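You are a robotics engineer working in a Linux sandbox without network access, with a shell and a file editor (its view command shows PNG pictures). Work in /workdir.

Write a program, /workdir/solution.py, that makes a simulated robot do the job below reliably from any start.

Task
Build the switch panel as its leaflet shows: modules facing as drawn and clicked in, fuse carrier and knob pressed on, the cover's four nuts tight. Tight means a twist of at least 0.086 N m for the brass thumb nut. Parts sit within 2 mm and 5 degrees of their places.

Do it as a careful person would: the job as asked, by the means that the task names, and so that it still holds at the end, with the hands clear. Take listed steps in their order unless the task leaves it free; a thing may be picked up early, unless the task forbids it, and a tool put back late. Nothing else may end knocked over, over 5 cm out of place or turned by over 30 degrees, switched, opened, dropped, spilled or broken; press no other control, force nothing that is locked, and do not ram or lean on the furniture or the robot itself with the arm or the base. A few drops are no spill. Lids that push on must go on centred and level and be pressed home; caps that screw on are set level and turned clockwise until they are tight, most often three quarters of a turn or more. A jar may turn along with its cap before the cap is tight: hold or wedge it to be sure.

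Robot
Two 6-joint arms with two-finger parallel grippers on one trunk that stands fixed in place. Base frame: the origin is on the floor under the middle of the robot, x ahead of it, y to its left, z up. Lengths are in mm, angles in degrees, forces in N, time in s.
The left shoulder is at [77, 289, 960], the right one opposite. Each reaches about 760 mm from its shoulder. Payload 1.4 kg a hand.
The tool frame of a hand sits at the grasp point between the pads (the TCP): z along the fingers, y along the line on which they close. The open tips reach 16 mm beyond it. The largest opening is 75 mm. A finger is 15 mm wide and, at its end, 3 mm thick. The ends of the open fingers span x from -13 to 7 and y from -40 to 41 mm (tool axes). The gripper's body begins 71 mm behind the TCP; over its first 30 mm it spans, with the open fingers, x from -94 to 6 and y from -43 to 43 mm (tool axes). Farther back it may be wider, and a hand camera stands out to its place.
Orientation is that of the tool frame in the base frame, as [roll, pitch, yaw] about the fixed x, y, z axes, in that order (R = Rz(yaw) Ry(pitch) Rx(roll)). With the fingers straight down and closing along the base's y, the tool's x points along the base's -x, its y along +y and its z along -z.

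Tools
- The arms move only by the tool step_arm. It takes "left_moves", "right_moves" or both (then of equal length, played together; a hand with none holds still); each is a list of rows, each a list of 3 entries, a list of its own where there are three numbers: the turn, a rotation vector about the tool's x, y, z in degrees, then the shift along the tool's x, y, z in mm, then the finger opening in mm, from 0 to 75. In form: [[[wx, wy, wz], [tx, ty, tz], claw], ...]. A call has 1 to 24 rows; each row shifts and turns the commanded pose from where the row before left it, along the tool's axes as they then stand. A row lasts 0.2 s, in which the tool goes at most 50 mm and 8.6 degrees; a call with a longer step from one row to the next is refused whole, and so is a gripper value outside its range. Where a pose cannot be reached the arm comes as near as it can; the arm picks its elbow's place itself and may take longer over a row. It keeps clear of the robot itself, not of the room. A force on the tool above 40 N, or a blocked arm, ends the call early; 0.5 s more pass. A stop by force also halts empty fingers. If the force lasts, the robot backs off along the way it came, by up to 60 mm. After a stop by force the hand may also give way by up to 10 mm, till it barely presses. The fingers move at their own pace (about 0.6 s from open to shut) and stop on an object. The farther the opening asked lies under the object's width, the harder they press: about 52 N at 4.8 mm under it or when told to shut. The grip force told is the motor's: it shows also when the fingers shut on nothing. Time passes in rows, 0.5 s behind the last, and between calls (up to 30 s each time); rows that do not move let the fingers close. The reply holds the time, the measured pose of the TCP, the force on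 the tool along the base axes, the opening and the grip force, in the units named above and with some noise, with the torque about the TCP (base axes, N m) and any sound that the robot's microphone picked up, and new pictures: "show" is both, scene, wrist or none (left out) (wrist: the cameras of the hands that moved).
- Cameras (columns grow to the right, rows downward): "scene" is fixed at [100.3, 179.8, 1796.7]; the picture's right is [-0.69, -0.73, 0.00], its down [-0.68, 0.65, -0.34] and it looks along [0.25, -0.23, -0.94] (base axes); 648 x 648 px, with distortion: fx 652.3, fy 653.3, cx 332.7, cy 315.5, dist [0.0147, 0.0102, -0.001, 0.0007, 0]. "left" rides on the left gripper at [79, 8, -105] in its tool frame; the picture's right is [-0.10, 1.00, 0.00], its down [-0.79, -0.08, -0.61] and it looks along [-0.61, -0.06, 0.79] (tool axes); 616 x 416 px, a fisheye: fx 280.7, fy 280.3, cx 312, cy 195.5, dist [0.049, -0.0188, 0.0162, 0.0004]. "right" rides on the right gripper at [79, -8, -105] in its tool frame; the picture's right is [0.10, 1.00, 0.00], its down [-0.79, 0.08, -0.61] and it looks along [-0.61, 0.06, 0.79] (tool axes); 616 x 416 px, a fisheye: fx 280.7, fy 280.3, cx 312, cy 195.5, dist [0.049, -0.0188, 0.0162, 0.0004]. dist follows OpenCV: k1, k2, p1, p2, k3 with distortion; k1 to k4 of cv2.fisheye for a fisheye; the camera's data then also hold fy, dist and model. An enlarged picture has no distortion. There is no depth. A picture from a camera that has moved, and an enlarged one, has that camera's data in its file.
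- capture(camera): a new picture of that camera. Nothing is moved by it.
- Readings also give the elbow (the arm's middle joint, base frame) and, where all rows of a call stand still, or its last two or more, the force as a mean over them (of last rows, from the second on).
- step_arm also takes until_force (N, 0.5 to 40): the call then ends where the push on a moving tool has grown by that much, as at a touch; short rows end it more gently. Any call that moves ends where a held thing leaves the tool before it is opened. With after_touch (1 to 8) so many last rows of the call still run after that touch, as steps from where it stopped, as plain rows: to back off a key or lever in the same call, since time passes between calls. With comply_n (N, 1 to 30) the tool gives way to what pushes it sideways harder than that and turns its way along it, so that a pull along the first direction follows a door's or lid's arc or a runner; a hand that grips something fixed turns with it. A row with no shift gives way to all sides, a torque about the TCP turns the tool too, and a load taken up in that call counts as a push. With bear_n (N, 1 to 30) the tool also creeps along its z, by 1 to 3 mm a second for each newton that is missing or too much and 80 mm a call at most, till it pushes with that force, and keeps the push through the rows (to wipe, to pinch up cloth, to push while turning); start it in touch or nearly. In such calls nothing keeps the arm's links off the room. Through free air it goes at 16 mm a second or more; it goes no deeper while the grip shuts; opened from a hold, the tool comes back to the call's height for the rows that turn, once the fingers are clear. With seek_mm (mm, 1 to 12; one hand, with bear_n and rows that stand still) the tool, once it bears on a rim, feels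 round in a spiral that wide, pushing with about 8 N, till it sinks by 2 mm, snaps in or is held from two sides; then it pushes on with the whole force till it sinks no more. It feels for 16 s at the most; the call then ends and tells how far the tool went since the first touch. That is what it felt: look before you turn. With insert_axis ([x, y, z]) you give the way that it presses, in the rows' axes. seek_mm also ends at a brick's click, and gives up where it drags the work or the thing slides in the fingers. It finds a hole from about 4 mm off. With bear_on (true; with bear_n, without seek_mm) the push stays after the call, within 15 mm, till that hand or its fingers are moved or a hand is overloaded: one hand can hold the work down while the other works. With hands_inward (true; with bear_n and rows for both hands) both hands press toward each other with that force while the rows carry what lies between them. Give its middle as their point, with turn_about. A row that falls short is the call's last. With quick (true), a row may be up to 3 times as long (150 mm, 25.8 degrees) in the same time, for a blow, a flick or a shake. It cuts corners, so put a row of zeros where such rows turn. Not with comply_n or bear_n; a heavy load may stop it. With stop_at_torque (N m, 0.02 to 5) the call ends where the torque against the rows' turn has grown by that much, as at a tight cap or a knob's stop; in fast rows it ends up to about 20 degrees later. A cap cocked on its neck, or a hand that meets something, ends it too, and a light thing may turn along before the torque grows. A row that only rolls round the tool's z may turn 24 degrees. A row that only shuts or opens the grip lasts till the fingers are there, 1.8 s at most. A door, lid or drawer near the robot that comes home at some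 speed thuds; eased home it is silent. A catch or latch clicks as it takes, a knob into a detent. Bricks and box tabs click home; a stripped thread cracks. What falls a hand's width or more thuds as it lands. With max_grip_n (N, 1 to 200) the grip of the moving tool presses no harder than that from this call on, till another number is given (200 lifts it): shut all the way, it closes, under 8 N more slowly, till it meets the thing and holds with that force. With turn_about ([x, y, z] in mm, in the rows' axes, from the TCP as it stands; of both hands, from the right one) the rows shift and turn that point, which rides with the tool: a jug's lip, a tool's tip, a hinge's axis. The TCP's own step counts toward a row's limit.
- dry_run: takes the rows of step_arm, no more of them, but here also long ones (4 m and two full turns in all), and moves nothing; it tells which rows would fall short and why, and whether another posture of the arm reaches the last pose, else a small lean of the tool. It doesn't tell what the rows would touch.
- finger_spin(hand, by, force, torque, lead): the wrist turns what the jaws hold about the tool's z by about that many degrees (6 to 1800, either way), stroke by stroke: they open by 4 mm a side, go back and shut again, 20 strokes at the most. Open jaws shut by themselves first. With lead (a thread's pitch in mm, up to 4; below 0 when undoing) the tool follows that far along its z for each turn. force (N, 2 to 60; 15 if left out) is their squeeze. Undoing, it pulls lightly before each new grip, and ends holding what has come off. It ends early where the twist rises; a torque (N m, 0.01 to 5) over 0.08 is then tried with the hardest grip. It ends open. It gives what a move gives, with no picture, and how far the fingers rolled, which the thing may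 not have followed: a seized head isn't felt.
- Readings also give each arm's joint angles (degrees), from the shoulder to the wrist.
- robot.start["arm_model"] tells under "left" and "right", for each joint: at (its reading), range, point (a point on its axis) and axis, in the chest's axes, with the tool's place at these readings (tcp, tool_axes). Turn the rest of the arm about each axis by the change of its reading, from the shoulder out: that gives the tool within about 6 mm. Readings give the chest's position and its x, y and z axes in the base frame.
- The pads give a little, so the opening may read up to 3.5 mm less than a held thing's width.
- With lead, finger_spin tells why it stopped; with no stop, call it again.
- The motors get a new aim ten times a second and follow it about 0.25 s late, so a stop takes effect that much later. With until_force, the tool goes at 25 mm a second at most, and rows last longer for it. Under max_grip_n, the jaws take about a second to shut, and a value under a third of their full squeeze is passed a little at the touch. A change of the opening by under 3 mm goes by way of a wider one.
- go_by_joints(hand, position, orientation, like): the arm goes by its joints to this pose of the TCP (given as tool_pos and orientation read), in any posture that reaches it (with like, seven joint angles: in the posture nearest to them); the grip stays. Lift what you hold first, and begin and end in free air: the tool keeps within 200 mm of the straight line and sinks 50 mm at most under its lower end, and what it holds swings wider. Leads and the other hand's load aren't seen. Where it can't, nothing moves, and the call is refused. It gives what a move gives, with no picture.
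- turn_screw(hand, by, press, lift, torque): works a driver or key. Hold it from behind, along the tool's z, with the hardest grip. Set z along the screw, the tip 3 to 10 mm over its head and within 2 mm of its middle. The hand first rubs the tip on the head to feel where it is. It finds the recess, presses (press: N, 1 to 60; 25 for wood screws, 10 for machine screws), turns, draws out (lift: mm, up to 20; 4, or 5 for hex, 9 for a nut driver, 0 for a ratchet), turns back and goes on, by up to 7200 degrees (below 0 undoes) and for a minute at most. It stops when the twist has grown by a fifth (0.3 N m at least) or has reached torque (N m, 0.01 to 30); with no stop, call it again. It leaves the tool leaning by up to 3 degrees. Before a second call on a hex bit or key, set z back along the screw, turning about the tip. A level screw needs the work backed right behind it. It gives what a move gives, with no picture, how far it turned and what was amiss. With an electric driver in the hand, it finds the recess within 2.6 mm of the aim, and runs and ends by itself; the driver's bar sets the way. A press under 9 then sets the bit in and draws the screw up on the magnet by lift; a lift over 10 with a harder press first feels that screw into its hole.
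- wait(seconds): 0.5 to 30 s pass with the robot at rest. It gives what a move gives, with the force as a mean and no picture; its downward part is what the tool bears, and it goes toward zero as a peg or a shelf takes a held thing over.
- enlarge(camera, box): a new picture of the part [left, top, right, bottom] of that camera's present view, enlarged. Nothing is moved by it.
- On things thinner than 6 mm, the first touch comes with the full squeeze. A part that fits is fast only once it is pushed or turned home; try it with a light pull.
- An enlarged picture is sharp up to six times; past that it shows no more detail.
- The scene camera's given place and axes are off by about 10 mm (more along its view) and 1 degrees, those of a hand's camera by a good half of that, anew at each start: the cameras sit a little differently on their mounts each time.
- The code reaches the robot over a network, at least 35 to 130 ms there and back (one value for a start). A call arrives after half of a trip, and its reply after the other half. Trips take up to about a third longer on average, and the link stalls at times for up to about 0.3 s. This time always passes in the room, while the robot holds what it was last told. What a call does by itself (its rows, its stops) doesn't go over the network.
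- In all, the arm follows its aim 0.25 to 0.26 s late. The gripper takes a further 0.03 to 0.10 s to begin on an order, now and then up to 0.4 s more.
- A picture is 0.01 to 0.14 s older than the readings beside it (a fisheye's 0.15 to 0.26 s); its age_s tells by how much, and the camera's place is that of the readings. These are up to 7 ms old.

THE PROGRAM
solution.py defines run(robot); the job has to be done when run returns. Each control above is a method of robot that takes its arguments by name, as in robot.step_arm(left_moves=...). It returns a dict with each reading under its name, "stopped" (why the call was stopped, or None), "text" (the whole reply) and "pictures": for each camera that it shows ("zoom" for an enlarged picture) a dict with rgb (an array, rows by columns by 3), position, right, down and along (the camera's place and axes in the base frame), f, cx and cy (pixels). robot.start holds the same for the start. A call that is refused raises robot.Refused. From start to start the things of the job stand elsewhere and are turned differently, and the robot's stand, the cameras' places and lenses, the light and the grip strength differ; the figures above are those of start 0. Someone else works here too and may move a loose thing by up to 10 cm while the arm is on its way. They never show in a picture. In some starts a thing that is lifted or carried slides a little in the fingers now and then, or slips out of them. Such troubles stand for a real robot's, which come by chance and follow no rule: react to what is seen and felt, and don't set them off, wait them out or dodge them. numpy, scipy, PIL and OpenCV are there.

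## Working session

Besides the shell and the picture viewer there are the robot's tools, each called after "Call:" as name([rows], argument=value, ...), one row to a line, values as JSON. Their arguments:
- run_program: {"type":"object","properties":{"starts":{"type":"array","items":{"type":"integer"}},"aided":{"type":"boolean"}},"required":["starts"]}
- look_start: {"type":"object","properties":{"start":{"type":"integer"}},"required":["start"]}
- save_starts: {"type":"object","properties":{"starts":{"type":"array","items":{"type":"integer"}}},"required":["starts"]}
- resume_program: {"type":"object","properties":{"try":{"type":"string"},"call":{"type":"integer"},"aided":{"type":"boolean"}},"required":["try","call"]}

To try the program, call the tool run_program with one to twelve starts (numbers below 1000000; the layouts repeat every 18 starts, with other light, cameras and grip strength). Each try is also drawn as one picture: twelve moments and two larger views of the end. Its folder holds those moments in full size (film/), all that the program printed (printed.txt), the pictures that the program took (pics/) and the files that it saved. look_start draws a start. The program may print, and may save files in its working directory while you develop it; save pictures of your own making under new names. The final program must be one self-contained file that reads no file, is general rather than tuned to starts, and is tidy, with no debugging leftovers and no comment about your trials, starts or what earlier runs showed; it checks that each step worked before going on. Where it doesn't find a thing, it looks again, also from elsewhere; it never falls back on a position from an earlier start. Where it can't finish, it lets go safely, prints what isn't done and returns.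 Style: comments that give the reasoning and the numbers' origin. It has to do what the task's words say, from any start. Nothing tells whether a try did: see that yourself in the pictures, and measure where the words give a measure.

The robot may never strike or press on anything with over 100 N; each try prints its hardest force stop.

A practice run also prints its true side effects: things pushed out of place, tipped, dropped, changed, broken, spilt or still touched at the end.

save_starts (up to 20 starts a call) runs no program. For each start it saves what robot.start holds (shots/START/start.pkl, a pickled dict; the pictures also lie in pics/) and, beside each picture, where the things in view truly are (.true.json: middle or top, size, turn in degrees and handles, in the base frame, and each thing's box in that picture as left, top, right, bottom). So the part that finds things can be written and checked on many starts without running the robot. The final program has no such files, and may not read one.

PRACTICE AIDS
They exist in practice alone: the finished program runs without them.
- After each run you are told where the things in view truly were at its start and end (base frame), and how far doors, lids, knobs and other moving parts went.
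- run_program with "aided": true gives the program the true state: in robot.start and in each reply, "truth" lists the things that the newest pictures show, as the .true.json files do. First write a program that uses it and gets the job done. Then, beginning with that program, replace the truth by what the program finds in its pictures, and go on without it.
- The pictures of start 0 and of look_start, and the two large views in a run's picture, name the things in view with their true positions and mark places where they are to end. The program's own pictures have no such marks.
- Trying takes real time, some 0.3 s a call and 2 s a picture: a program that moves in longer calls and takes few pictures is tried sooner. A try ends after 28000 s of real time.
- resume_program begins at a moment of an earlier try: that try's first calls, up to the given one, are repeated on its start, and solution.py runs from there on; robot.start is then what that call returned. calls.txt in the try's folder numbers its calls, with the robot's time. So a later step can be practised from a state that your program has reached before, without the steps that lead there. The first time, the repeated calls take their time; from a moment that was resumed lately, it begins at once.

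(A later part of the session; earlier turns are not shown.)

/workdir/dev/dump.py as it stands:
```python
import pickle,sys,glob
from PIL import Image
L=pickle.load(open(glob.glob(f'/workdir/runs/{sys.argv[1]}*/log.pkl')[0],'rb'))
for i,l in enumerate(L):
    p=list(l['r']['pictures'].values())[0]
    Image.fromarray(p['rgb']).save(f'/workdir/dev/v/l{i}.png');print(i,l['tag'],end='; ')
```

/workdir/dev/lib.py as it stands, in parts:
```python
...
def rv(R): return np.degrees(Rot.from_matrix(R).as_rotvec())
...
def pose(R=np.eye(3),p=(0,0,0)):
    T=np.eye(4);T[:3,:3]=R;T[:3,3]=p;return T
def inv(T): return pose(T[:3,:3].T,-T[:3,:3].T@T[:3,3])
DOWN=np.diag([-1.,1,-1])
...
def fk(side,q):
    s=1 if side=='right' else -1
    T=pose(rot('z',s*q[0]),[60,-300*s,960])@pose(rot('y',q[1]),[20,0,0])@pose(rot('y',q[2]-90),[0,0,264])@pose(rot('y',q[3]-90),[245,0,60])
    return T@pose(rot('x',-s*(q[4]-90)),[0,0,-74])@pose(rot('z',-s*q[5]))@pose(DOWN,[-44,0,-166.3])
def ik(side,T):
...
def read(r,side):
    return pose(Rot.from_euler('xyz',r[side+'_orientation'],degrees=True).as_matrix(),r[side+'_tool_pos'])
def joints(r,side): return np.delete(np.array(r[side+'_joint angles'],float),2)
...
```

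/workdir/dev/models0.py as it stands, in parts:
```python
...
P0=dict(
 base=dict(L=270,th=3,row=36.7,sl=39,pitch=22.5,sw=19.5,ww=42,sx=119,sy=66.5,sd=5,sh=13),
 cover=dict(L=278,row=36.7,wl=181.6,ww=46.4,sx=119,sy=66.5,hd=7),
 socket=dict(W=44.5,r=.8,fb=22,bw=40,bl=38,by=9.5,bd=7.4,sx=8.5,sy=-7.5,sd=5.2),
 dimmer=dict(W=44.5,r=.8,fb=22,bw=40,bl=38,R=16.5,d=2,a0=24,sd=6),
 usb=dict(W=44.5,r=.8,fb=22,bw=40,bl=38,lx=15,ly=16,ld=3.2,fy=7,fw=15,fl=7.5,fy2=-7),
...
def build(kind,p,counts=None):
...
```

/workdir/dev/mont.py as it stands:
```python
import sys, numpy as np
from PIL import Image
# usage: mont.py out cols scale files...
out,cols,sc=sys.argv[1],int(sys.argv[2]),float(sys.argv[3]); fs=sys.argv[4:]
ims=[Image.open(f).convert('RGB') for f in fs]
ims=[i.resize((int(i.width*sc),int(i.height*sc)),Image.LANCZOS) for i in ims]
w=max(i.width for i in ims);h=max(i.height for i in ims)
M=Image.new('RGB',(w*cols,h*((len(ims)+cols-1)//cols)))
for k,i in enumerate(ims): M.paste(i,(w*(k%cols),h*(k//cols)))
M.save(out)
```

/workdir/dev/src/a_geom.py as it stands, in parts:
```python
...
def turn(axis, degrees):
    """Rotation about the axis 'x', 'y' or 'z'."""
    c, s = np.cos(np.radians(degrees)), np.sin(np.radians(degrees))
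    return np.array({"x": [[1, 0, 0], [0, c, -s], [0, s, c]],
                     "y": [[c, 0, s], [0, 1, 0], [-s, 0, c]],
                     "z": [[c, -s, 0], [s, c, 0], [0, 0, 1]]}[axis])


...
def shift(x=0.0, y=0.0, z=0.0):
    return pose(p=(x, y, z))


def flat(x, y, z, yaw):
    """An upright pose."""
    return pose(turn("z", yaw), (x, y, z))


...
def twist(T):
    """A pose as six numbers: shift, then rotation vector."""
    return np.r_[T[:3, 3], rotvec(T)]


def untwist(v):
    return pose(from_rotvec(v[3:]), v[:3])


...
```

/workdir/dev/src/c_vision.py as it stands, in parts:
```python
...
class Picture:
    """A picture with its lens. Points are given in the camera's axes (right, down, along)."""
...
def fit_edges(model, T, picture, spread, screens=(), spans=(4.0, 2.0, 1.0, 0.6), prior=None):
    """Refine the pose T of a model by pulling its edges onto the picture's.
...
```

```bash
cd /workdir; python3 dev/dump.py 010 >/dev/null; cd dev/v; python3 ../mont.py a.png 4 0.6 l0.png l2.png l1.png l3.png l6.png l10.png l7.png l11.png; python3 -c "import matplotlib" ; cd ..; cat > t.py <<'EOF'
from lib import *
D=pickle.load(open('../runs/010_start3/data.pkl','rb'))
def jac(side,q):
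    T=fk(side,q);J=[]
    for j in range(6):
        U=fk(side,q+np.eye(6)[j]*.01);J.append(np.r_[(U[:3,3]-T[:3,3])/1000,np.radians(rv(U[:3,:3]@T[:3,:3].T))]/np.radians(.01))
    return np.array(J).T
e=np.array([d['aim']-d['q'] for d in D]);tau=np.array([jac('right',d['q']).T@d['F'] for d in D])
for k in range(3):
    s=slice(66*k,66*k+62)
    print('fit',[np.polyfit(np.radians(e[s,j]),-tau[s,j],1).round(2) for j in range(6)],[np.corrcoef(e[s,j],tau[s,j])[0,1].round(2) for j in range(6)])
q0=D[0]['aim']
for i in list(range(0,66,1)): print(i,(D[i]['aim']-q0)[1].round(2),e[i],tau[i]) if (i%2==0 or i>60) else 0
for k in(1,2):
    print(e[66*k+8:66*k+13].mean(0),e[66*k+30:66*k+37].mean(0),e[66*k+55:66*k+62].mean(0),e[66*k+55:66*k+62].std(0))
EOF
python3 t.py
```

```text
fit [array([12.77,  0.02]), array([16.17, -0.05]), array([23.82,  0.  ]), array([-0.8 , -0.04]), array([-1.77, -0.01]), array([3.67, 0.  ])] [np.float64(-0.35), np.float64(-0.75), np.float64(-0.54), np.float64(0.02), np.float64(0.19), np.float64(-0.74)]
fit [array([19.78,  0.01]), array([16.51, -0.  ]), array([15.59,  0.04]), array([-5.32,  0.05]), array([-6.76, -0.  ]), array([5.81, 0.  ])] [np.float64(-0.68), np.float64(-0.8), np.float64(-0.52), np.float64(0.26), np.float64(0.61), np.float64(-0.88)]
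fit [array([37.3 , -0.03]), array([23.89, -0.03]), array([30.85, -0.05]), array([ 5.89, -0.05]), array([-3.62,  0.01]), array([ 4.05, -0.01])] [np.float64(-0.59), np.float64(-0.83), np.float64(-0.6), np.float64(-0.23), np.float64(0.34), np.float64(-0.7)]
0 0.0 [ 0.06  0.89 -1.06 -0.43  0.6   0.46] [ 0.18  0.43  1.16  0.92 -0.09  0.01]
2 0.5 [ 0.18  1.38 -0.66  0.27  0.7   0.68] [ 0.12  0.36  0.97  0.76 -0.05 -0.02]
4 1.0 [ 0.34  1.38 -0.09  0.51  0.91  0.64] [ 0.01 -0.42  0.15  0.42 -0.07 -0.02]
6 1.5 [0.49 1.14 0.34 0.31 0.85 0.69] [-0.28 -0.07  0.05  0.07  0.12 -0.11]
8 2.0 [0.36 1.36 0.59 0.41 0.5  0.56] [-0.19 -0.39 -0.24  0.01  0.05 -0.05]
10 2.5 [0.27 1.16 0.6  0.38 0.51 0.38] [ 0.32 -0.61 -0.47 -0.09 -0.17  0.01]
12 3.0 [0.34 1.29 0.65 0.48 0.68 0.75] [-0.2  -0.26 -0.12  0.04  0.11 -0.08]
14 2.5 [ 0.19  0.77 -0.12  0.06  0.3   0.2 ] [-0.1  -0.34 -0.22  0.01  0.06 -0.  ]
16 2.0 [ 0.03  0.22 -0.51 -0.39 -0.02 -0.15] [ 0.17  0.64  0.92  0.5  -0.09  0.03]
18 1.5 [-0.08 -0.16 -1.09 -0.22 -0.34 -0.67] [ 0.08  0.25  0.32  0.17 -0.04  0.05]
20 1.0 [-0.12 -0.79 -0.43 -0.63 -0.53 -0.71] [ 0.35  0.6   0.48  0.09 -0.14  0.07]
22 0.5 [-0.33 -1.16 -0.8  -0.47 -0.69 -0.72] [ 0.06  0.44  0.65  0.39 -0.06  0.  ]
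24 0.0 [-0.34 -1.67 -0.8  -0.54 -0.54 -0.64] [ 0.43  0.58  0.27 -0.11 -0.16  0.05]
26 -0.5 [-0.5  -1.82 -0.28 -0.7  -0.59 -0.5 ] [ 0.08  0.43  0.07 -0.21  0.03 -0.  ]
28 -1.0 [-0.52 -1.66 -0.6  -0.54 -0.6  -0.52] [ 0.13  0.21 -0.24 -0.34 -0.05  0.08]
30 -1.5 [-0.42 -1.63 -1.01 -0.47 -0.59 -0.42] [-0.08  0.63  0.32 -0.06  0.03  0.03]
32 -2.0 [-0.46 -1.68 -0.74 -0.6  -0.55 -0.56] [-0.16  0.95  0.36 -0.24  0.12  0.01]
34 -2.5 [-0.51 -1.57 -0.82 -0.54 -0.9  -0.62] [-0.31  0.44  0.01 -0.26  0.09  0.03]
36 -3.0 [-0.38 -1.58 -0.91 -0.47 -0.6  -0.48] [-0.01  0.26  0.04 -0.08  0.03  0.01]
38 -2.5 [-0.23 -0.88 -0.47  0.2  -0.29 -0.04] [ 0.1   0.25 -0.41 -0.59 -0.01  0.01]
40 -2.0 [-0.09 -0.43  0.05  0.53  0.    0.4 ] [-0.14 -0.39 -0.62 -0.4   0.05 -0.07]
42 -1.5 [ 0.04 -0.01  0.32  0.45  0.34  0.53] [ 0.01 -0.57 -1.07 -0.76 -0.02 -0.02]
44 -1.0 [0.08 0.48 0.45 0.55 0.49 0.68] [-0.   -0.27 -0.3  -0.15 -0.01 -0.03]
46 -0.5 [0.26 0.95 0.45 0.49 0.54 0.56] [ 0.08 -0.28 -0.08  0.07 -0.04 -0.02]
48 0.0 [0.37 1.19 0.47 0.64 0.5  0.47] [ 0.01 -0.48 -0.16  0.13 -0.05 -0.03]
50 0.5 [0.52 1.05 0.58 0.37 0.6  0.52] [ 0.2  -0.3  -0.01  0.17 -0.12  0.01]
52 1.0 [0.48 1.44 0.25 0.6  0.61 0.58] [-0.01 -0.54 -0.13  0.22  0.   -0.07]
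54 1.5 [0.35 1.47 0.15 0.67 0.54 0.65] [-0.22 -0.77 -0.61 -0.12  0.08 -0.04]
56 2.0 [0.38 1.02 0.75 0.19 0.62 0.58] [-0.24 -0.5  -0.02  0.3   0.11 -0.05]
58 2.5 [0.49 1.31 0.31 0.62 0.68 0.7 ] [-0.28 -0.02  0.19  0.2   0.08 -0.06]
60 3.0 [0.44 1.26 0.55 0.5  0.81 0.46] [-0.35 -0.16 -0.23 -0.11  0.15 -0.1 ]
61 3.0 [0.42 1.25 0.48 0.47 0.82 0.44] [ 0.05 -0.43 -0.3  -0.01 -0.02 -0.04]
62 3.0 [0.37 1.25 0.44 0.52 0.73 0.39] [-0.01 -0.1  -0.05  0.03 -0.03 -0.05]
63 3.0 [0.36 1.19 0.46 0.45 0.73 0.37] [-0.14 -0.06 -0.15 -0.11  0.02 -0.03]
64 3.0 [0.34 1.11 0.51 0.39 0.74 0.36] [-0.28 -0.39 -0.27 -0.01  0.1  -0.08]
65 -31.78 [-0.46 -0.53  0.08 -0.25 -0.59 -0.66] [ 0.29  0.01 -0.78 -0.72 -0.18  0.08]
[0.23 0.62 0.45 0.47 0.57 0.47] [-0.39 -0.94 -0.79 -0.58 -0.67 -0.48] [0.33 0.69 0.57 0.41 0.59 0.5 ] [0.08 0.06 0.1  0.07 0.07 0.12]
[0.32 0.93 0.4  0.35 0.53 0.45] [-0.44 -1.68 -0.46 -0.59 -0.66 -0.55] [0.38 1.19 0.38 0.82 0.56 0.6 ] [0.03 0.12 0.19 0.12 0.05 0.04]Traceback (most recent call last):
  File "<string>", line 1, in <module>
    import matplotlib
ModuleNotFoundError: No module named 'matplotlib'
```

View /workdir/dev/v/a.png

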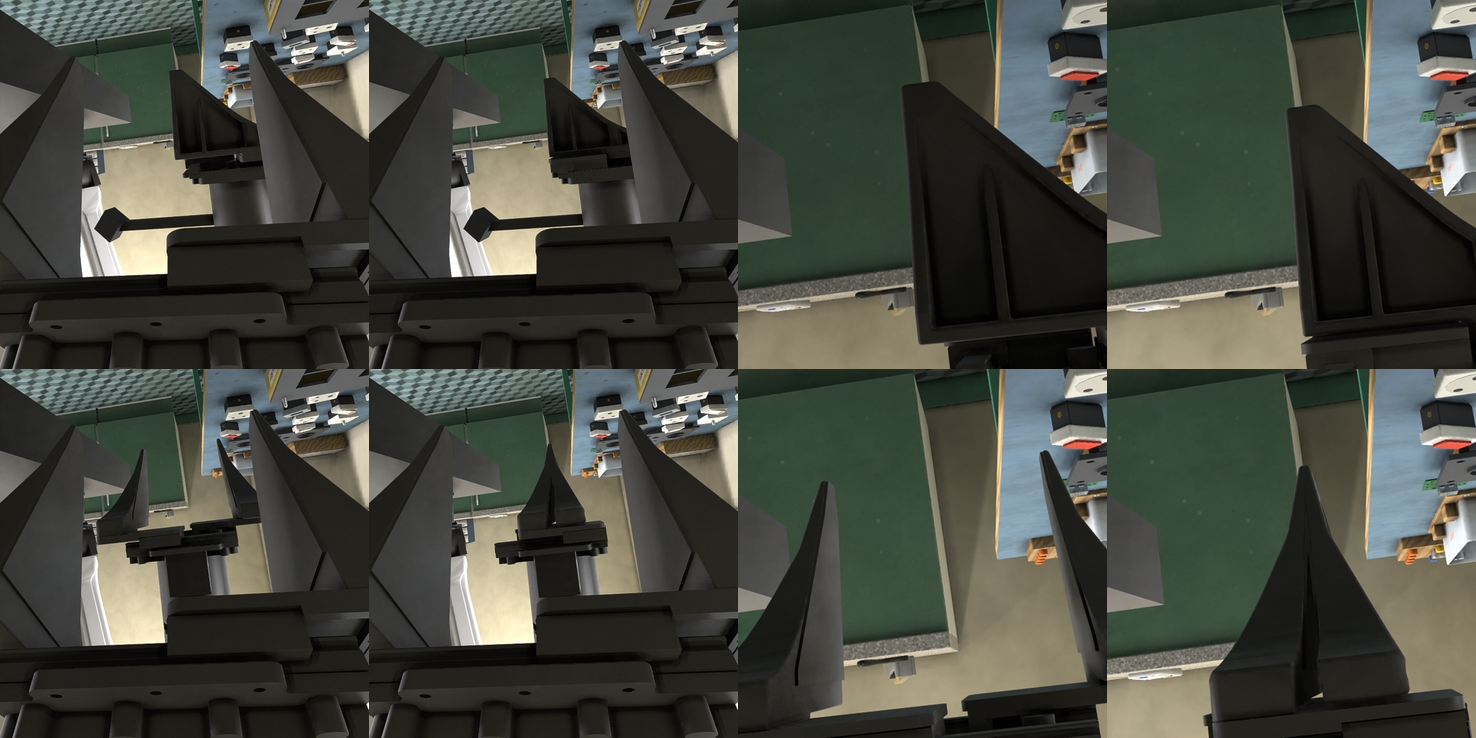

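```bash
cd /workdir
cd dev; cat > t.py <<'EOF'
from meas import *
import lib,time
L=pickle.load(open('../runs/009_start13/log.pkl','rb'));D=pickle.load(open('cal13b.pkl','rb'))
W=flat(379,17,740,-89)@shift(7)
P0['base'].update(L=270,th=4,row=37,sl=38.8,sw=19.3,ww=41.8,sx=119,sy=66,sh=12)
m=build('base',P0['base'])
print([round(float(d['share']),2) for d in D])
t=time.time()
for i,(d,l) in enumerate(zip(D,L)):
    pic=Picture(list(l['r']['pictures'].values())[0])
    if d['share']>.8: continue
    best=None
    for dx in (0,-11,11,-22,22,-45,45):
      for dy in (0,-8,8):
        f=fit_edges(m,d['fit']@shift(dx,dy),pic,[20,20,20,5,5,5],spans=(8,5,3,2,1,.6))
        if best is None or f.share>best.share: best=f
      if best.share>.8: break
    d['fit'],d['share']=best.T,best.share
for d,l in zip(D,L):
    pic=Picture(list(l['r']['pictures'].values())[0]);f=fit_edges(m,d['fit'],pic,[20,20,20,5,5,5],spans=(1,.6));d['fit'],d['info'],d['share']=f.T,f.info,f.share
print([round(float(d['share']),2) for d in D],time.time()-t)
print(np.sqrt(np.diag(np.linalg.inv(D[20]['info']))))
pickle.dump(D,open('cal13c.pkl','wb'))
EOF
python3 t.py
```

```text
[0.72, 0.7, 0.72, 0.7, 0.7, 0.71, 0.72, 0.62, 0.54, 0.71, 0.71, 0.7, 0.7, 0.73, 0.7, 0.71, 0.45, 0.24, 0.47, 0.91, 0.68, 0.86, 0.93, 0.94, 0.77, 0.93, 0.37, 0.54, 0.82, 0.19, 0.88, 0.39, 0.58, 0.86, 0.46, 0.69, 0.29, 0.41, 0.79, 0.8, 0.77, 0.56, 0.56, 0.82, 0.76, 0.69, 0.73, 0.58, 0.86, 0.37, 0.75, 0.81, 0.46, 0.81, 0.69, 0.75, 0.71, 0.73, 0.79, 0.71]
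[0.72, 0.7, 0.72, 0.7, 0.7, 0.71, 0.72, 0.7, 0.69, 0.71, 0.71, 0.71, 0.7, 0.73, 0.7, 0.71, 0.79, 0.3, 0.89, 0.91, 0.68, 0.86, 0.94, 0.94, 0.77, 0.93, 0.86, 0.54, 0.82, 0.78, 0.88, 0.64, 0.87, 0.86, 0.78, 0.75, 0.8, 0.76, 0.78, 0.8, 0.77, 0.57, 0.56, 0.82, 0.76, 0.69, 0.9, 0.59, 0.86, 0.85, 0.75, 0.8, 0.52, 0.81, 0.69, 0.75, 0.71, 0.73, 0.79, 0.7] 99.88398456573486
[0.24 0.35 0.4  0.21 0.19 0.1 ]
```

```bash
cd /workdir/dev; cat > t2.py <<'EOF'
from meas import *
import lib
L=pickle.load(open('../runs/009_start13/log.pkl','rb'));D=pickle.load(open('cal13c.pkl','rb'))
W=flat(379,17,740,-89)@shift(7)
P0['base'].update(L=270,th=4,row=37,sl=38.8,sw=19.3,ww=41.8,sx=119,sy=66,sh=12)
m=build('base',P0['base'])
for d in D:
    d['qq']=lib.ik(d['side'],d['T']);d['X']=inv(d['T'])@d['told']
    d['lag']=lib.ik(d['side'],d['cmd'])-d['qq']
    f=lambda q:(lib.fk(d['side'],q)@np.array([-44,0,-120,1]))[2]
    d['g']=np.array([(f(d['qq']+np.eye(6)[j]*.1)-f(d['qq']))/np.radians(.1) for j in range(6)])/-300
def pred(x,d):
    q=d['qq']+x[:6]+x[12:18]*d['g']+x[18:24]*np.tanh(d['lag']/.3)+x[24:30]*np.sin(np.radians(d['qq']))+x[30:36]*np.cos(np.radians(d['qq']))+x[45:51]*np.tanh(d['g']/.03)
    s=1 if d['side']=='right' else -1
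    S=shift(60,-300*s,960)
    return S@untwist(x[36:42])@inv(S)@lib.fk(d['side'],q)@d['X']@untwist(x[6:12])
def solve(S,sg=.001,sb=.001,se=.001,st=.001,sr=.001,sk=.001,tag=''):
    sig=np.r_[[3]*6,[4]*3,[.7]*3,[sg]*6,[sb]*6,[se]*12,[st]*3,[sr]*3,[.5]*3,[sk]*6]
    sc=np.array([.5,.5,.5,.2,.2,.2])
    def res(u):
        x=u*sig
        W1=W@flat(x[42],x[43],0,x[44])
        return np.r_[np.concatenate([twist(inv(pred(x,d)@shift(0,0,160))@W1@inv(d['fit'])@shift(0,0,160))/sc for d in S]),u]
    r=least_squares(res,np.zeros(51),loss='soft_l1',max_nfev=25);e=r.fun[:6*len(S)].reshape(-1,6)*sc;x=r.x*sig
    print(tag,'cost',round(r.cost),'med',1.48*np.median(np.abs(e),0),'off',x[:6],'cam',x[6:12])
    for n,s,k in(('grav',slice(12,18),sg),('back',slice(18,24),sb),('ecc',slice(24,36),se),('stand',slice(36,42),st),('sign',slice(45,51),sk)):
        if k>.01: print('     ',n,x[s])
    return x,e
for side in['right','left']:
    S=[d for d in D if d['side']==side and d['share']>.66]
    if side=='right': S=S[:1]+S[16:]
    x,e=solve(S,tag='plain');solve(S,st=8,tag='stand');solve(S,st=8,sg=1.5,tag='');solve(S,st=8,sg=1.5,sb=.5);solve(S,st=8,sg=1.5,sb=.5,sk=.5);x,e=solve(S,st=8,sg=1.5,sb=.5,se=1.5,sr=.5)
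    print(np.abs(e).max(1))
EOF
time python3 t2.py
```

```text
plain cost 326 med [1.9  1.62 1.29 0.52 0.94 0.88] off [-0.99  0.78  2.06  2.2  -0.64 -2.46] cam [ 0.08  6.35 -9.99  0.76  0.62  0.24]
stand cost 283 med [1.91 1.36 1.22 0.51 0.93 0.85] off [-0.54 -0.29  1.88  3.61 -0.68 -2.39] cam [ -0.08   9.09 -12.28   0.66   0.52   0.23]
      stand [ 21.91   1.5  -10.72  -0.    -0.    -0.  ]
 cost 251 med [1.51 1.   1.01 0.66 0.53 1.05] off [-0.19 -1.55  1.17  4.66 -0.91 -2.07] cam [-0.03  1.27 -4.66  0.78  0.38  0.19]
      grav [-0.    0.68 -1.06 13.14  2.42 -0.  ]
      stand [23.12 -1.38 -8.86 -0.   -0.    0.  ]
 cost 150 med [1.06 1.17 0.95 0.39 0.37 0.42] off [-0.81 -2.26 -0.22  6.19 -0.97 -2.53] cam [ 0.1   2.09 -6.04  0.57  0.33  0.14]
      grav [ 0.    1.54 -0.98  5.81  0.6   0.  ]
      back [-0.2  -0.14 -0.05 -0.6  -0.33 -0.9 ]
      stand [ 20.07   1.21 -14.84  -0.    -0.    -0.  ]
 cost 136 med [0.75 1.27 0.55 0.26 0.3  0.41] off [-1.02 -0.89  0.33  4.8  -0.75 -2.64] cam [ 0.41  1.81 -6.14  0.56  0.6   0.24]
      grav [-0.    0.83 -0.91  0.9   0.9   0.  ]
      back [-0.21 -0.07  0.07 -0.23 -0.29 -0.88]
      stand [18.61  1.6  -9.06 -0.   -0.   -0.  ]
      sign [ 0.   -0.02  0.01  0.92 -0.09  0.  ]
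 cost 133 med [0.97 0.68 0.96 0.31 0.2  0.26] off [-0.58  1.17  0.32  5.02 -0.74 -3.56] cam [ 0.01  2.32 -5.72  0.47  0.28  0.08]
      grav [-0.    0.17  0.07  5.13  0.17 -0.  ]
      back [-0.17 -0.14 -0.1  -0.66 -0.29 -0.88]
      ecc [-0.89  0.3  -1.28  0.69 -0.91 -0.29  0.21 -0.54 -0.15 -0.16  0.73  1.11]
      stand [ 18.69  -0.15 -10.65   0.03  -1.04  -0.02]
[0.84 4.17 0.89 0.72 0.27 0.91 2.22 5.64 0.49 4.17 0.96 1.44 2.4  1.06 0.6  1.09 1.64 0.91 1.04 0.74]
plain cost 211 med [1.94 1.56 1.17 0.33 0.92 0.93] off [ 1.46 -0.83  2.54 -4.6   2.52  1.26] cam [-3.6  12.72 -5.16  0.34  0.18  0.36]
stand cost 197 med [0.88 1.76 1.35 0.32 0.87 0.96] off [ 0.11 -0.6   0.61 -3.    2.48  1.37] cam [-3.39 15.64 -8.09  0.42  0.22  0.4 ]
      stand [-10.51  -5.76 -10.76   0.    -0.    -0.  ]
 cost 192 med [0.84 1.63 1.17 0.32 0.88 0.94] off [-0.02 -1.29  1.33 -2.83  2.44  1.27] cam [-3.62 11.84 -4.15  0.17  0.16  0.34]
      grav [-0.    0.43 -0.98  4.82  8.03  0.  ]
      stand [-10.73  -6.31  -6.95   0.    -0.     0.  ]
 cost 89 med [1.08 0.7  0.64 0.18 0.26 0.5 ] off [ 0.27  0.31  0.49 -2.91  2.62  1.65] cam [-3.38  9.06 -2.11 -0.03  0.21  0.27]
      grav [-0.   -0.07 -0.85  0.08  4.38 -0.  ]
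      back [-0.25  0.03  0.12 -0.44 -0.36 -0.83]
      stand [-12.93  -3.67  -0.92   0.    -0.    -0.  ]
 cost 83 med [0.94 0.52 0.62 0.24 0.14 0.42] off [ 0.23  0.1   0.76 -2.89  2.5   1.62] cam [-3.33  7.77 -0.75 -0.17  0.22  0.3 ]
      grav [-0.   -0.   -0.94  0.24  0.09 -0.  ]
      back [-0.21  0.02  0.12 -0.44 -0.3  -0.86]
      stand [-12.35  -4.19   0.78   0.    -0.    -0.  ]
      sign [0.   0.   0.02 0.05 0.57 0.  ]
 cost 71 med [0.98 0.68 0.38 0.22 0.18 0.21] off [ 0.3   0.38  0.39 -2.36  1.08  2.31] cam [-3.18  5.5   1.29 -0.21  0.22  0.27]
      grav [-0.   -0.04 -0.1   0.06  0.21  0.  ]
      back [-0.25  0.01  0.09 -0.56 -0.33 -0.73]
      ecc [ 0.1   0.95 -0.57 -0.14  1.16  0.07 -0.21  0.36 -0.65 -0.69  2.15 -0.98]
      stand [-12.99  -3.86   3.84  -0.19  -0.8   -0.01]
[2.13 0.71 2.34 0.89 0.46 0.63 2.47 0.91 0.52 2.28 1.46 0.44 0.77 0.87 1.91 0.36 0.4  0.7 ]
real	2m52.257s
user	2m58.412s
sys	0m0.461s
```

```bash
cd /workdir/dev; cat > t.py <<'EOF'
from lib import *
for s in (0,3,13,16,7):
    r=pickle.load(open(f'../shots/{s}/start.pkl','rb'))
    print(s,r['chest position'],r['chest axes'],[ (fk(k,joints(r,k))[:3,3]-r[k+'_tool_pos']).round(1) for k in('left','right')], r['left_tool_pos'],r['right_tool_pos'],r['left_orientation'],r['right_orientation'])
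print(r.keys());print(r['text'][:200]);print({k:(v if k!='rgb' else 0) for k,v in r['pictures']['right'].items()})
import glob
for s in range(18):
    r=pickle.load(open(f'../shots/{s}/start.pkl','rb'));print(s,r['left_tool_pos'],r['right_tool_pos'],round(r['left_orientation'][2]),round(r['right_orientation'][2]),end=' | ')
EOF
python3 t.py
```

```text
0 [0.0, -0.1, 960.0] [[1.0, -0.0002, 0.0], [0.0002, 1.0, 0.0], [0.0, 0.0, 1.0]] [array([-0.4,  0.1, -0. ]), array([ 0. , -0.2,  0.3])] [319.4, 93.7, 971.3] [241.7, -486.0, 969.1] [180.0, 0.1, 179.3] [179.7, -0.8, 179.5]
3 [0.0, 0.1, 960.3] [[1.0, -0.0002, 0.0], [0.0002, 1.0, 0.0], [0.0, 0.0, 1.0]] [array([-0.5,  0.1, -0.4]), array([ 0.2, -0.1,  0.1])] [270.8, 30.9, 971.7] [210.6, -513.6, 968.1] [-179.9, 0.5, 179.3] [179.7, -0.5, 179.4]
13 [-0.0, -0.1, 960.0] [[1.0, -0.0002, 0.0], [0.0002, 1.0, 0.0], [0.0, 0.0, 1.0]] [array([-0.2,  0.1, -0.3]), array([ 0.2,  0.2, -0.2])] [271.8, 19.4, 971.7] [328.4, -217.4, 1001.1] [-179.9, 0.4, 179.3] [179.4, -0.1, -179.5]
16 [0.1, -0.2, 960.0] [[1.0, -0.0002, 0.0], [0.0002, 1.0, 0.0], [0.0, 0.0, 1.0]] [array([ 0.6,  0.1, -0.2]), array([ 0. ,  0.1, -0.3])] [271.9, 20.9, 972.1] [317.9, -286.8, 1007.9] [-179.8, 0.6, 179.2] [179.5, -0.1, -179.8]
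7 [-0.1, 0.1, 960.2] [[1.0, -0.0002, 0.0], [0.0002, 1.0, 0.0], [0.0, 0.0, 1.0]] [array([-0. ,  0.2, -0.1]), array([-0.5,  0.2, -0.1])] [288.9, 422.9, 1003.0] [308.2, -246.1, 1004.1] [179.7, -0.4, -179.4] [179.7, -0.2, -179.6]
dict_keys(['stopped', 'text', 'time', 'left_tool_pos', 'left_orientation', 'left_wrist_force', 'left_moment', 'left_grip_width', 'left_grasp_force', 'left_joint angles', 'left_elbow', 'right_tool_pos', 'right_orientation', 'right_wrist_force', 'right_moment', 'right_grip_width', 'right_grasp_force', 'right_joint angles', 'right_elbow', 'chest position', 'chest axes', 'pictures', 'arm_model'])
time: 0.0
left_tool_pos: [288.9, 422.9, 1003.0]
left_orientation: [179.7, -0.4, -179.4]
left_wrist_force: [0.4, -0.1, -0.3]
left_moment: [-0.01, -0.03, -0.01]
left_grip_width: 74.9
left_grasp_force: 0
{'position': array([ 229.3, -255.1, 1109.2]), 'right': array([-0.1 ,  0.99,  0.  ]), 'down': array([0.79, 0.08, 0.61]), 'along': array([ 0.61,  0.07, -0.79]), 'f': 280.7, 'cx': 312.0, 'cy': 195.5, 'fy': 280.3, 'dist': array([ 0.05, -0.02,  0.02,  0.  ]), 'model': 'fisheye', 'age_s': 0.228, 'rgb': 0}
0 [319.4, 93.7, 971.3] [241.7, -486.0, 969.1] 179 180 | 1 [310.9, 117.3, 970.4] [247.7, -479.3, 967.0] 179 179 | 2 [262.4, 80.4, 1000.3] [233.4, -494.8, 1009.4] 179 179 | 3 [270.8, 30.9, 971.7] [210.6, -513.6, 968.1] 179 179 | 4 [271.5, 25.2, 972.4] [224.1, -505.8, 998.2] 179 180 | 5 [272.0, 7.6, 973.3] [208.0, -517.7, 968.2] 179 179 | 6 [268.0, 58.7, 971.7] [242.0, -487.9, 996.5] 179 179 | 7 [288.9, 422.9, 1003.0] [308.2, -246.1, 1004.1] -179 -180 | 8 [307.8, 124.2, 970.6] [249.8, -475.8, 1002.8] 179 179 | 9 [272.3, 11.8, 993.0] [310.0, -304.2, 968.7] 179 -179 | 10 [314.4, 105.5, 970.2] [246.5, -482.9, 967.1] 179 179 | 11 [261.3, 76.6, 992.6] [226.7, -499.1, 967.1] 179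 179 | 12 [269.7, 41.1, 971.4] [320.9, -228.0, 969.7] 179 -180 | 13 [271.8, 19.4, 971.7] [328.4, -217.4, 1001.1] 179 -180 | 14 [301.6, 139.1, 970.4] [255.9, -471.4, 968.1] 179 179 | 15 [262.0, 67.8, 1014.4] [338.9, -200.1, 969.6] 179 -180 | 16 [271.9, 20.9, 972.1] [317.9, -286.8, 1007.9] 179 -180 | 17 [264.8, 58.1, 971.4] [338.8, -240.2, 969.5] 179 -180 | 
```

```bash
cd /workdir/dev; cat > src/b_arm.py <<'EOF'
# ----------------------------------------------------------------------------------------------
# The arms
# ----------------------------------------------------------------------------------------------

# Six joints (the readings' third angle is a dummy): shoulder turn, shoulder lift, elbow, wrist
# pitch, wrist swing, roll. Ranges and link lengths are those of robot.start["arm_model"].
JOINT_LOW = np.array([-148.0, -88, 20, -88, 2, -118])  # the elbow is kept short of straight (14)
JOINT_HIGH = np.array([173.0, 118, 175, 88, 178, 118])
UPPER_ARM, FOREARM, WRIST, HAND = 264.0, np.array([245.0, 0, 60]), 74.0, np.array([-44, 0, -166.3])
# How far a moving joint trails its aim (friction), and how far the link trails the motor (play).
FRICTION = np.array([0.4, 1.2, 0.7, 0.5, 0.6, 0.65])
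PLAY = np.array([0.22, 0.0, 0.0, 0.5, 0.3, 0.85])


def turns(axis, degrees):
    """Poses that turn about the axis 0, 1 or 2, for an array of angles."""
    a = np.radians(degrees)
    T = np.zeros(np.shape(a) + (4, 4))
    i, j = (axis + 1) % 3, (axis + 2) % 3
    T[..., axis, axis] = T[..., 3, 3] = 1
    T[..., i, i] = T[..., j, j] = np.cos(a)
    T[..., j, i] = np.sin(a)
    T[..., i, j] = -T[..., j, i]
    return T


def links(sign, q):
    """Poses of elbow, wrist pitch, wrist swing and tool; sign is 1 for the right arm, -1 for the left."""
    q = np.moveaxis(np.asarray(q, float), -1, 0)
    upper = shift(60, -300 * sign, 960) @ turns(2, sign * q[0]) @ shift(20) @ turns(1, q[1])
    elbow = upper @ shift(z=UPPER_ARM) @ turns(1, q[2] - 90)
    pitch = elbow @ shift(*FOREARM) @ turns(1, q[3] - 90)
    swing = pitch @ shift(z=-WRIST) @ turns(0, -sign * (q[4] - 90))
    return elbow, pitch, swing, swing @ turns(2, -sign * q[5]) @ pose(DOWN, HAND)


def forward(sign, q):
    return links(sign, q)[-1]


def backward(sign, T):
    """Joint angles for tool poses; NaN where the arm is too short."""
    R = T[..., :3, :3] @ DOWN
    wrist = T[..., :3, 3] - R @ HAND - [60, -300 * sign, 960]
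    azimuth = np.degrees(np.arctan2(wrist[..., 1], wrist[..., 0]))
    M = turns(2, -azimuth)[..., :3, :3] @ R
    pitch = np.arctan2(M[..., 0, 2], M[..., 2, 2])
    swing = np.degrees(np.arcsin(np.clip(M[..., 1, 2], -1, 1)))
    roll = np.degrees(np.arctan2(M[..., 1, 0], M[..., 1, 1]))
    out = np.hypot(wrist[..., 0], wrist[..., 1]) - 20 + WRIST * np.sin(pitch)
    up = wrist[..., 2] + WRIST * np.cos(pitch)
    lower = np.linalg.norm(FOREARM)
    cos = (out ** 2 + up ** 2 - UPPER_ARM ** 2 - lower ** 2) / (2 * UPPER_ARM * lower)
    bend = np.arccos(np.where(np.abs(cos) < 1, cos, np.nan))
    lift = np.degrees(np.arctan2(out, up) - np.arctan2(lower * np.sin(bend), UPPER_ARM + lower * np.cos(bend)))
    elbow = np.degrees(bend + np.arctan2(FOREARM[2], FOREARM[0]))
    return np.stack([sign * azimuth, lift, elbow, np.degrees(pitch) - lift - elbow + 180,
                     90 + sign * swing, -sign * roll], -1)


def spare(q):
    """Degrees left to the nearest joint limit (negative beyond it)."""
    return np.nan_to_num(np.minimum(q - JOINT_LOW, JOINT_HIGH - q).min(-1), nan=-99.0)


def jacobian(sign, q):
    """Shift (mm) and turn (degrees) of the tool, in the base's axes, for a degree of each joint."""
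    T = forward(sign, q + np.r_[np.zeros((1, 6)), 0.01 * np.eye(6)])
    S = T[1:, :3, :3] @ T[0, :3, :3].T
    return 100 * np.c_[T[1:, :3, 3] - T[0, :3, 3], np.degrees(S[:, [2, 0, 1], [1, 2, 0]])].T


class Trouble(Exception):
    """A step did not work out; the caller may try it again in another way."""


class Arm:
    """Drives one arm in terms of its joint readings.

    The rows of step_arm add up on the commanded pose, so the joint angles of that pose (the aim)
    are kept here. A joint comes to rest short of its aim by its friction; that lag is learnt for
    both directions and added to the aim.
    """

    def __init__(self, robot, side):
        self.robot, self.side, self.sign = robot, side, 1 if side == "right" else -1
        self.note(robot.start)
        self.aim, self.in_step = self.q.copy(), False
        self.claw = min(75.0, self.width)
        self.sense = np.zeros(6)  # the way each joint last went
        self.lag = {1: FRICTION.copy(), -1: -FRICTION}

    def note(self, reply):
        def reading(name):
            return np.array(reply[f"{self.side}_{name}"], float)

        self.reply, self.force = reply, reading("wrist_force")
        self.width, self.squeeze = float(reading("grip_width")), float(reading("grasp_force"))
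        # The angles are rounded to 0.1 degrees; the tool's position tells them more finely.
        q = np.delete(reading("joint angles"), 2)
        J = jacobian(self.sign, q)[:3]
        self.q = q + J.T @ np.linalg.solve(J @ J.T + 4 * np.eye(3), reading("tool_pos") - forward(self.sign, q)[:3, 3])

    def call(self, control, **arguments):
        """Use a control that leaves the commanded pose wherever it ends."""
        self.note(getattr(self.robot, control)(**arguments))
        self.aim, self.in_step = self.q.copy(), False
        return self.reply

    def fall_in_step(self):
        """Make the commanded pose known again; only go_by_joints sets it outright. For free air."""
        if self.in_step:
            return
        q = np.clip(self.q, JOINT_LOW + 1, JOINT_HIGH - 1)
        T = forward(self.sign, q)
        try:
            self.note(self.robot.go_by_joints(
                hand=self.side, position=T[:3, 3].tolist(), like=np.insert(q, 2, 0).tolist(),
                orientation=Rotation.from_matrix(T[:3, :3]).as_euler("xyz", degrees=True).tolist()))
            self.aim, self.in_step = q, True
        except self.robot.Refused:
            pass

    def play(self, aims, pace=1.0, **options):
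        """Lead the aim through these joint angles; pace is the share of the longest row allowed."""
        steps, last = [], self.aim
        for aim in np.clip(aims, JOINT_LOW, JOINT_HIGH):
            for count in itertools.count(1):
                between = np.linspace(last, aim, count + 1)
                T = forward(self.sign, between)
                rows = np.array([twist(inv(a) @ b) for a, b in zip(T, T[1:])])
                if (np.linalg.norm(rows.reshape(-1, 2, 3), axis=2) < pace * np.array([48, 8.3])).all():
                    break
            steps += zip(between[1:], rows)
            last = aim
        for first in range(0, len(steps), 24):
            part, before = steps[first:first + 24], self.q
            rows = [[row[3:].tolist(), row[:3].tolist(), self.claw] for _, row in part]
            self.note(self.robot.step_arm(**{self.side + "_moves": rows}, **options))
            self.aim = part[-1][0]
            self.sense = np.where(np.abs(self.q - before) > 2 * PLAY + 0.2, np.sign(self.q - before), self.sense)
            if self.reply["stopped"]:
                self.aim, self.in_step = self.q.copy(), False
                raise Trouble(f"the {self.side} arm was stopped: {self.reply['stopped']}")

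    def lag_for(self, sense):
        return np.where(sense > 0, self.lag[1], self.lag[-1])

    def follow(self, path, pace=1.0, **options):
        """Go through these joint readings, each joint aimed ahead by its lag."""
        aims, last, lag = [], self.q, self.aim - self.q
        for q in path:
            lag = np.where(np.abs(q - last) > 0.05, self.lag_for(q - last), lag)
            aims.append(q + lag)
            last = q
        self.play(aims, pace, **options)

    def settle(self, goal, sense, within=0.4, tries=3):
        """Come to rest at goal with every joint arriving the way that sense gives.

        Friction and play then always act alike, which makes small corrections come true. A joint
        that is beyond its goal, or last went the other way, first backs off through both.
        """
        for _ in range(tries):
            lag = self.lag_for(sense)
            back = ((goal - self.q) * sense < -0.04) | (self.sense != sense)
            run_up = np.where(back, goal + self.lag_for(-sense) - sense * (2 * PLAY + 0.5), self.aim)
            near = goal + lag - sense * np.where(back, 0.4, 0)
            self.play(([run_up] * 2 + [(run_up + near) / 2, near] if back.any() else []) + [goal + lag] * 2)
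            self.sense = sense.copy()
            seen = np.clip((self.aim - self.q) * sense, 0.2 * FRICTION, 2 * FRICTION + 0.3) * sense
            for way in (1, -1):
                self.lag[way] = np.where(sense == way, seen, self.lag[way])
            miss = jacobian(self.sign, goal) @ (self.q - goal)
            if np.linalg.norm(miss[:3] * [1, 1, 0.5]) < within:
                break

    def set_claw(self, opening, **options):
        self.claw = float(np.clip(opening, 0, 75))
        self.play([self.aim] * 2, **options)
EOF
cat > build.py <<'EOF'
import glob,sys,os
# python3 build.py [test-name] : concatenates src/*.py (+ dev hooks and a test's run) into solution.py ; "final" = no hooks
parts=[open(f).read() for f in sorted(glob.glob('/workdir/dev/src/*.py'))]
src='\n\n'.join(p.rstrip('\n')+'\n' for p in parts)
name=sys.argv[1] if len(sys.argv)>1 else 'final'
if name!='final':
    src+='\n\n'+open('/workdir/dev/hooks.py').read()
    if name!='dev': src+='\n\n'+open(f'/workdir/dev/tests/{name}.py').read()
compile(src,'solution.py','exec')
open('/workdir/solution.py','w').write(src);print(name,len(src.split('\n')),'lines')
EOF
cat > core.py <<'EOF'
import glob,pickle,sys,time,json
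from PIL import Image
for _f in sorted(glob.glob('/workdir/dev/src/*.py')): exec(compile(open(_f).read(),_f,'exec'))
np.set_printoptions(precision=2,suppress=True,linewidth=170)
EOF
mkdir -p tests; cat > hooks.py <<'EOF'
import pickle
np.set_printoptions(precision=2,suppress=True,linewidth=170)
EOF
cat > tests/servo.py <<'EOF'
def dn(p,yaw=0,lean=0): return pose(turn('z',yaw)@turn('y',-lean)@DOWN,p)
def run(robot):
    R=Arm(robot,'right');L=Arm(robot,'left');rng=np.random.default_rng(1)
    for a in(L,R):
        a.fall_in_step();a.follow([backward(a.sign,dn([280,-300*a.sign,960]))])
    for q4 in (30,24,20,17,15):
        T=forward(1,[0,50,q4,60,90,0]);d=twist(inv(forward(1,R.aim))@T)
        print(q4,robot.dry_run(right_moves=[[d[3:].tolist(),d[:3].tolist(),75]])['text'][:300])
    for G in (dn([420,0,830],0,0),dn([420,0,830],90,0),dn([540,0,850],10,25)):
        R.follow([backward(1,shift(z=60)@G)]);R.follow([backward(1,G)])
        sense=np.where(backward(1,shift(z=-10)@G)-backward(1,G)>=0,1,-1)
        for k in range(7):
            H=shift(*rng.normal(0,1.5,3))@G;q=backward(1,H);out=[]
            for t in range(3):
                R.settle(q,sense,tries=1);out.append((forward(1,R.q)-H)[:3,3])
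            print(*out,R.q-q)
        print('lag',R.aim-R.q)
        for k in range(1,5):
            H1=shift(z=-4*k)@H;R.follow([backward(1,H1)]);print(' down',(forward(1,R.q)-H1)[:3,3],end='')
        print();R.follow([backward(1,shift(z=80)@G)])
    # press on the bare table
    R.set_claw(0)
    G=dn([400,-130,775],20);R.follow([backward(1,shift(z=150)@G)]);R.follow([backward(1,shift(z=30)@G),backward(1,G)])
    for k in range(16):
        R.follow([backward(1,shift(z=-4*k)@G)]*2);print(k,forward(1,R.q)[:3,3],R.aim-R.q,R.force,R.reply['right_moment'])
        if R.force[2]>28: break
    R.follow([backward(1,shift(z=100)@G)])
EOF
python3 - <<'EOF'
from core import *
import lib
for s,n in((1,'right'),(-1,'left')):
    q=np.array([20,30,80,50,70,40.]);print(np.abs(forward(s,q)-lib.fk(n,q)).max(),backward(s,forward(s,q)))
print(jacobian(1,q))
EOF
python3 build.py servo
```

```text
1.4210854715202004e-14 [20. 30. 80. 50. 70. 40.]
1.4210854715202004e-14 [20. 30. 80. 50. 70. 40.]
[[-4.03 -0.29 -4.04 -3.59  1.34  0.18]
 [ 6.82 -0.11 -1.47 -1.31 -2.23  0.65]
 [ 0.   -7.44 -5.14 -0.76 -1.37  0.36]
 [-0.   -0.34 -0.34 -0.34 -0.88  0.19]
 [-0.    0.94  0.94  0.94 -0.32  0.43]
 [ 1.   -0.   -0.   -0.   -0.34 -0.88]]
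servo 456 lines
```

```bash
cd /workdir/dev; sed -i 's/dn(\[420,0,830\],0,0),dn(\[420,0,830\],90,0),dn(\[540,0,850\],10,25)/dn([420,0,860],0,0),dn([420,0,860],90,0),dn([540,0,870],10,25)/; s/dn(\[400,-130,775\],20)/dn([385,-178,775],0)/' tests/servo.py; python3 build.py servo
```

```text
servo 456 lines
```

Call:
run_program(starts=[3])

```text
start 3: the program crashed; ended at 6 s after 9 calls; force stops 0; side effects: none; picture: runs/011_start3/film.png
truly, at the start (base frame, mm): yellow switch panel base middle [504.0, 4.0, 770.0], turned -85.0 degrees; brown cover plate middle [545.0, 320.0, 754.0], turned 0.0 degrees; grey fuse base middle [517.0, -285.0, 755.0], turned -54.0 degrees; red pilot lamp module middle [405.0, -389.0, 756.0], turned 49.0 degrees; rocker switch middle [486.0, -451.0, 758.0], turned 142.0 degrees; rocker switch middle [657.0, -259.0, 758.0], turned -85.0 degrees; rocker switch middle [579.0, -436.0, 758.0], turned -97.0 degrees; rocker switch middle [620.0, -320.0, 758.0], turned 69.0 degrees; dimmer module middle [653.0, -403.0, 760.0], turned -96.0 degrees; black usb module middle [478.0, -370.0, 755.0], turned -176.0 degrees; three-pin socket module middle [405.0, -239.0, 755.0], turned -3.0 degrees; three-pin socket module middle [554.0, -350.0, 755.0], turned -173.0 degrees; three-pin socket module middle [538.0, -211.0, 755.0], turned -75.0 degrees; blue fuse carrier middle [728.0, -386.0, 751.0], turned 74.0 degrees; black dimmer knob middle [603.0, -484.0, 747.0], turned 171.0 degrees; brass thumb nut middle [382.0, 35.0, 747.0], turned 80.0 degrees
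truly, at the end (base frame, mm): yellow switch panel base middle [504.0, 4.0, 770.0], turned -85.0 degrees; brown cover plate middle [545.0, 320.0, 754.0], turned 0.0 degrees; grey fuse base middle [517.0, -285.0, 755.0], turned -54.0 degrees; red pilot lamp module middle [405.0, -389.0, 756.0], turned 49.0 degrees; rocker switch middle [486.0, -451.0, 758.0], turned 142.0 degrees; rocker switch middle [657.0, -259.0, 758.0], turned -85.0 degrees; rocker switch middle [579.0, -436.0, 758.0], turned -97.0 degrees; rocker switch middle [620.0, -320.0, 758.0], turned 69.0 degrees; dimmer module middle [653.0, -403.0, 760.0], turned -96.0 degrees; black usb module middle [478.0, -370.0, 755.0], turned -176.0 degrees; three-pin socket module middle [405.0, -239.0, 755.0], turned -3.0 degrees; three-pin socket module middle [554.0, -350.0, 755.0], turned -173.0 degrees; three-pin socket module middle [538.0, -211.0, 755.0], turned -75.0 degrees; blue fuse carrier middle [728.0, -386.0, 751.0], turned 74.0 degrees; black dimmer knob middle [603.0, -484.0, 747.0], turned 171.0 degrees; brass thumb nut middle [382.0, 35.0, 747.0], turned 80.0 degrees
30 every row is in reach
24 every row is in reach
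20 every row is in reach
17 every row is in reach
15 every row is in reach
  r = _umath_linalg.det(a, signature=signature)
Traceback (most recent call last):
  File "solution.py", line 438, in run
    R.follow([backward(1,shift(z=60)@G)]);R.follow([backward(1,G)])
    ~~~~~~~~^^^^^^^^^^^^^^^^^^^^^^^^^^^^^
  File "solution.py", line 237, in follow
    self.play(aims, pace, **options)
    ~~~~~~~~~^^^^^^^^^^^^^^^^^^^^^^^
  File "solution.py", line 212, in play
    rows = np.array([twist(inv(a) @ b) for a, b in zip(T, T[1:])])
                     ~~~~~^^^^^^^^^^^^
  File "solution.py", line 59, in twist
    return np.r_[T[:3, 3], rotvec(T)]
                           ~~~~~~^^^
  File "solution.py", line 25, in rotvec
    return np.degrees(Rotation.from_matrix(R[:3, :3]).as_rotvec())
                      ~~~~~~~~~~~~~~~~~~~~^^^^^^^^^^^
  File "scipy/spatial/transform/_rotation.pyx", line 1159, in scipy.spatial.transform._rotation.Rotation.from_matrix
numpy.linalg.LinAlgError: SVD did not converge
```

```bash
cd /workdir/dev; sed -i 's/dn(\[420,0,860\],0,0),dn(\[420,0,860\],90,0),dn(\[540,0,870\],10,25)/dn([400,-40,855],0,0),dn([420,0,855],90,5),dn([540,0,870],15,35)/; /dry_run/d; /for q4 in/d; /T=forward(1,\[0,50/d' tests/servo.py; python3 - <<'EOF'
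from core import *
exec(open('tests/servo.py').read())
for G in (dn([400,-40,855],0,0),dn([420,0,855],90,5),dn([540,0,870],15,35),dn([385,-178,845])): print(backward(1,G),backward(1,shift(z=80)@G))
EOF
python3 build.py servo
```

```text
[34.1  47.65 65.82 66.53 90.   34.1 ] [34.1  47.34 48.12 84.54 90.   34.1 ]
[ 42.45  53.43  54.63  68.56  86.31 -47.44] [ 42.45  57.96  27.72  90.94  86.31 -47.44]
[ 33.96  49.12  63.67  33.69 100.74  15.72] [ 33.96  49.18  45.33  51.98 100.74  15.72]
[18.3  31.31 95.87 52.82 90.   18.3 ] [18.3  26.62 84.14 69.24 90.   18.3 ]
servo 453 lines
```

```bash
cd /workdir/dev; sed -i 's/dn(\[420,0,855\],90,5)/dn([410,-20,855],90,5)/' tests/servo.py; python3 build.py servo
```

```text
servo 453 lines
```

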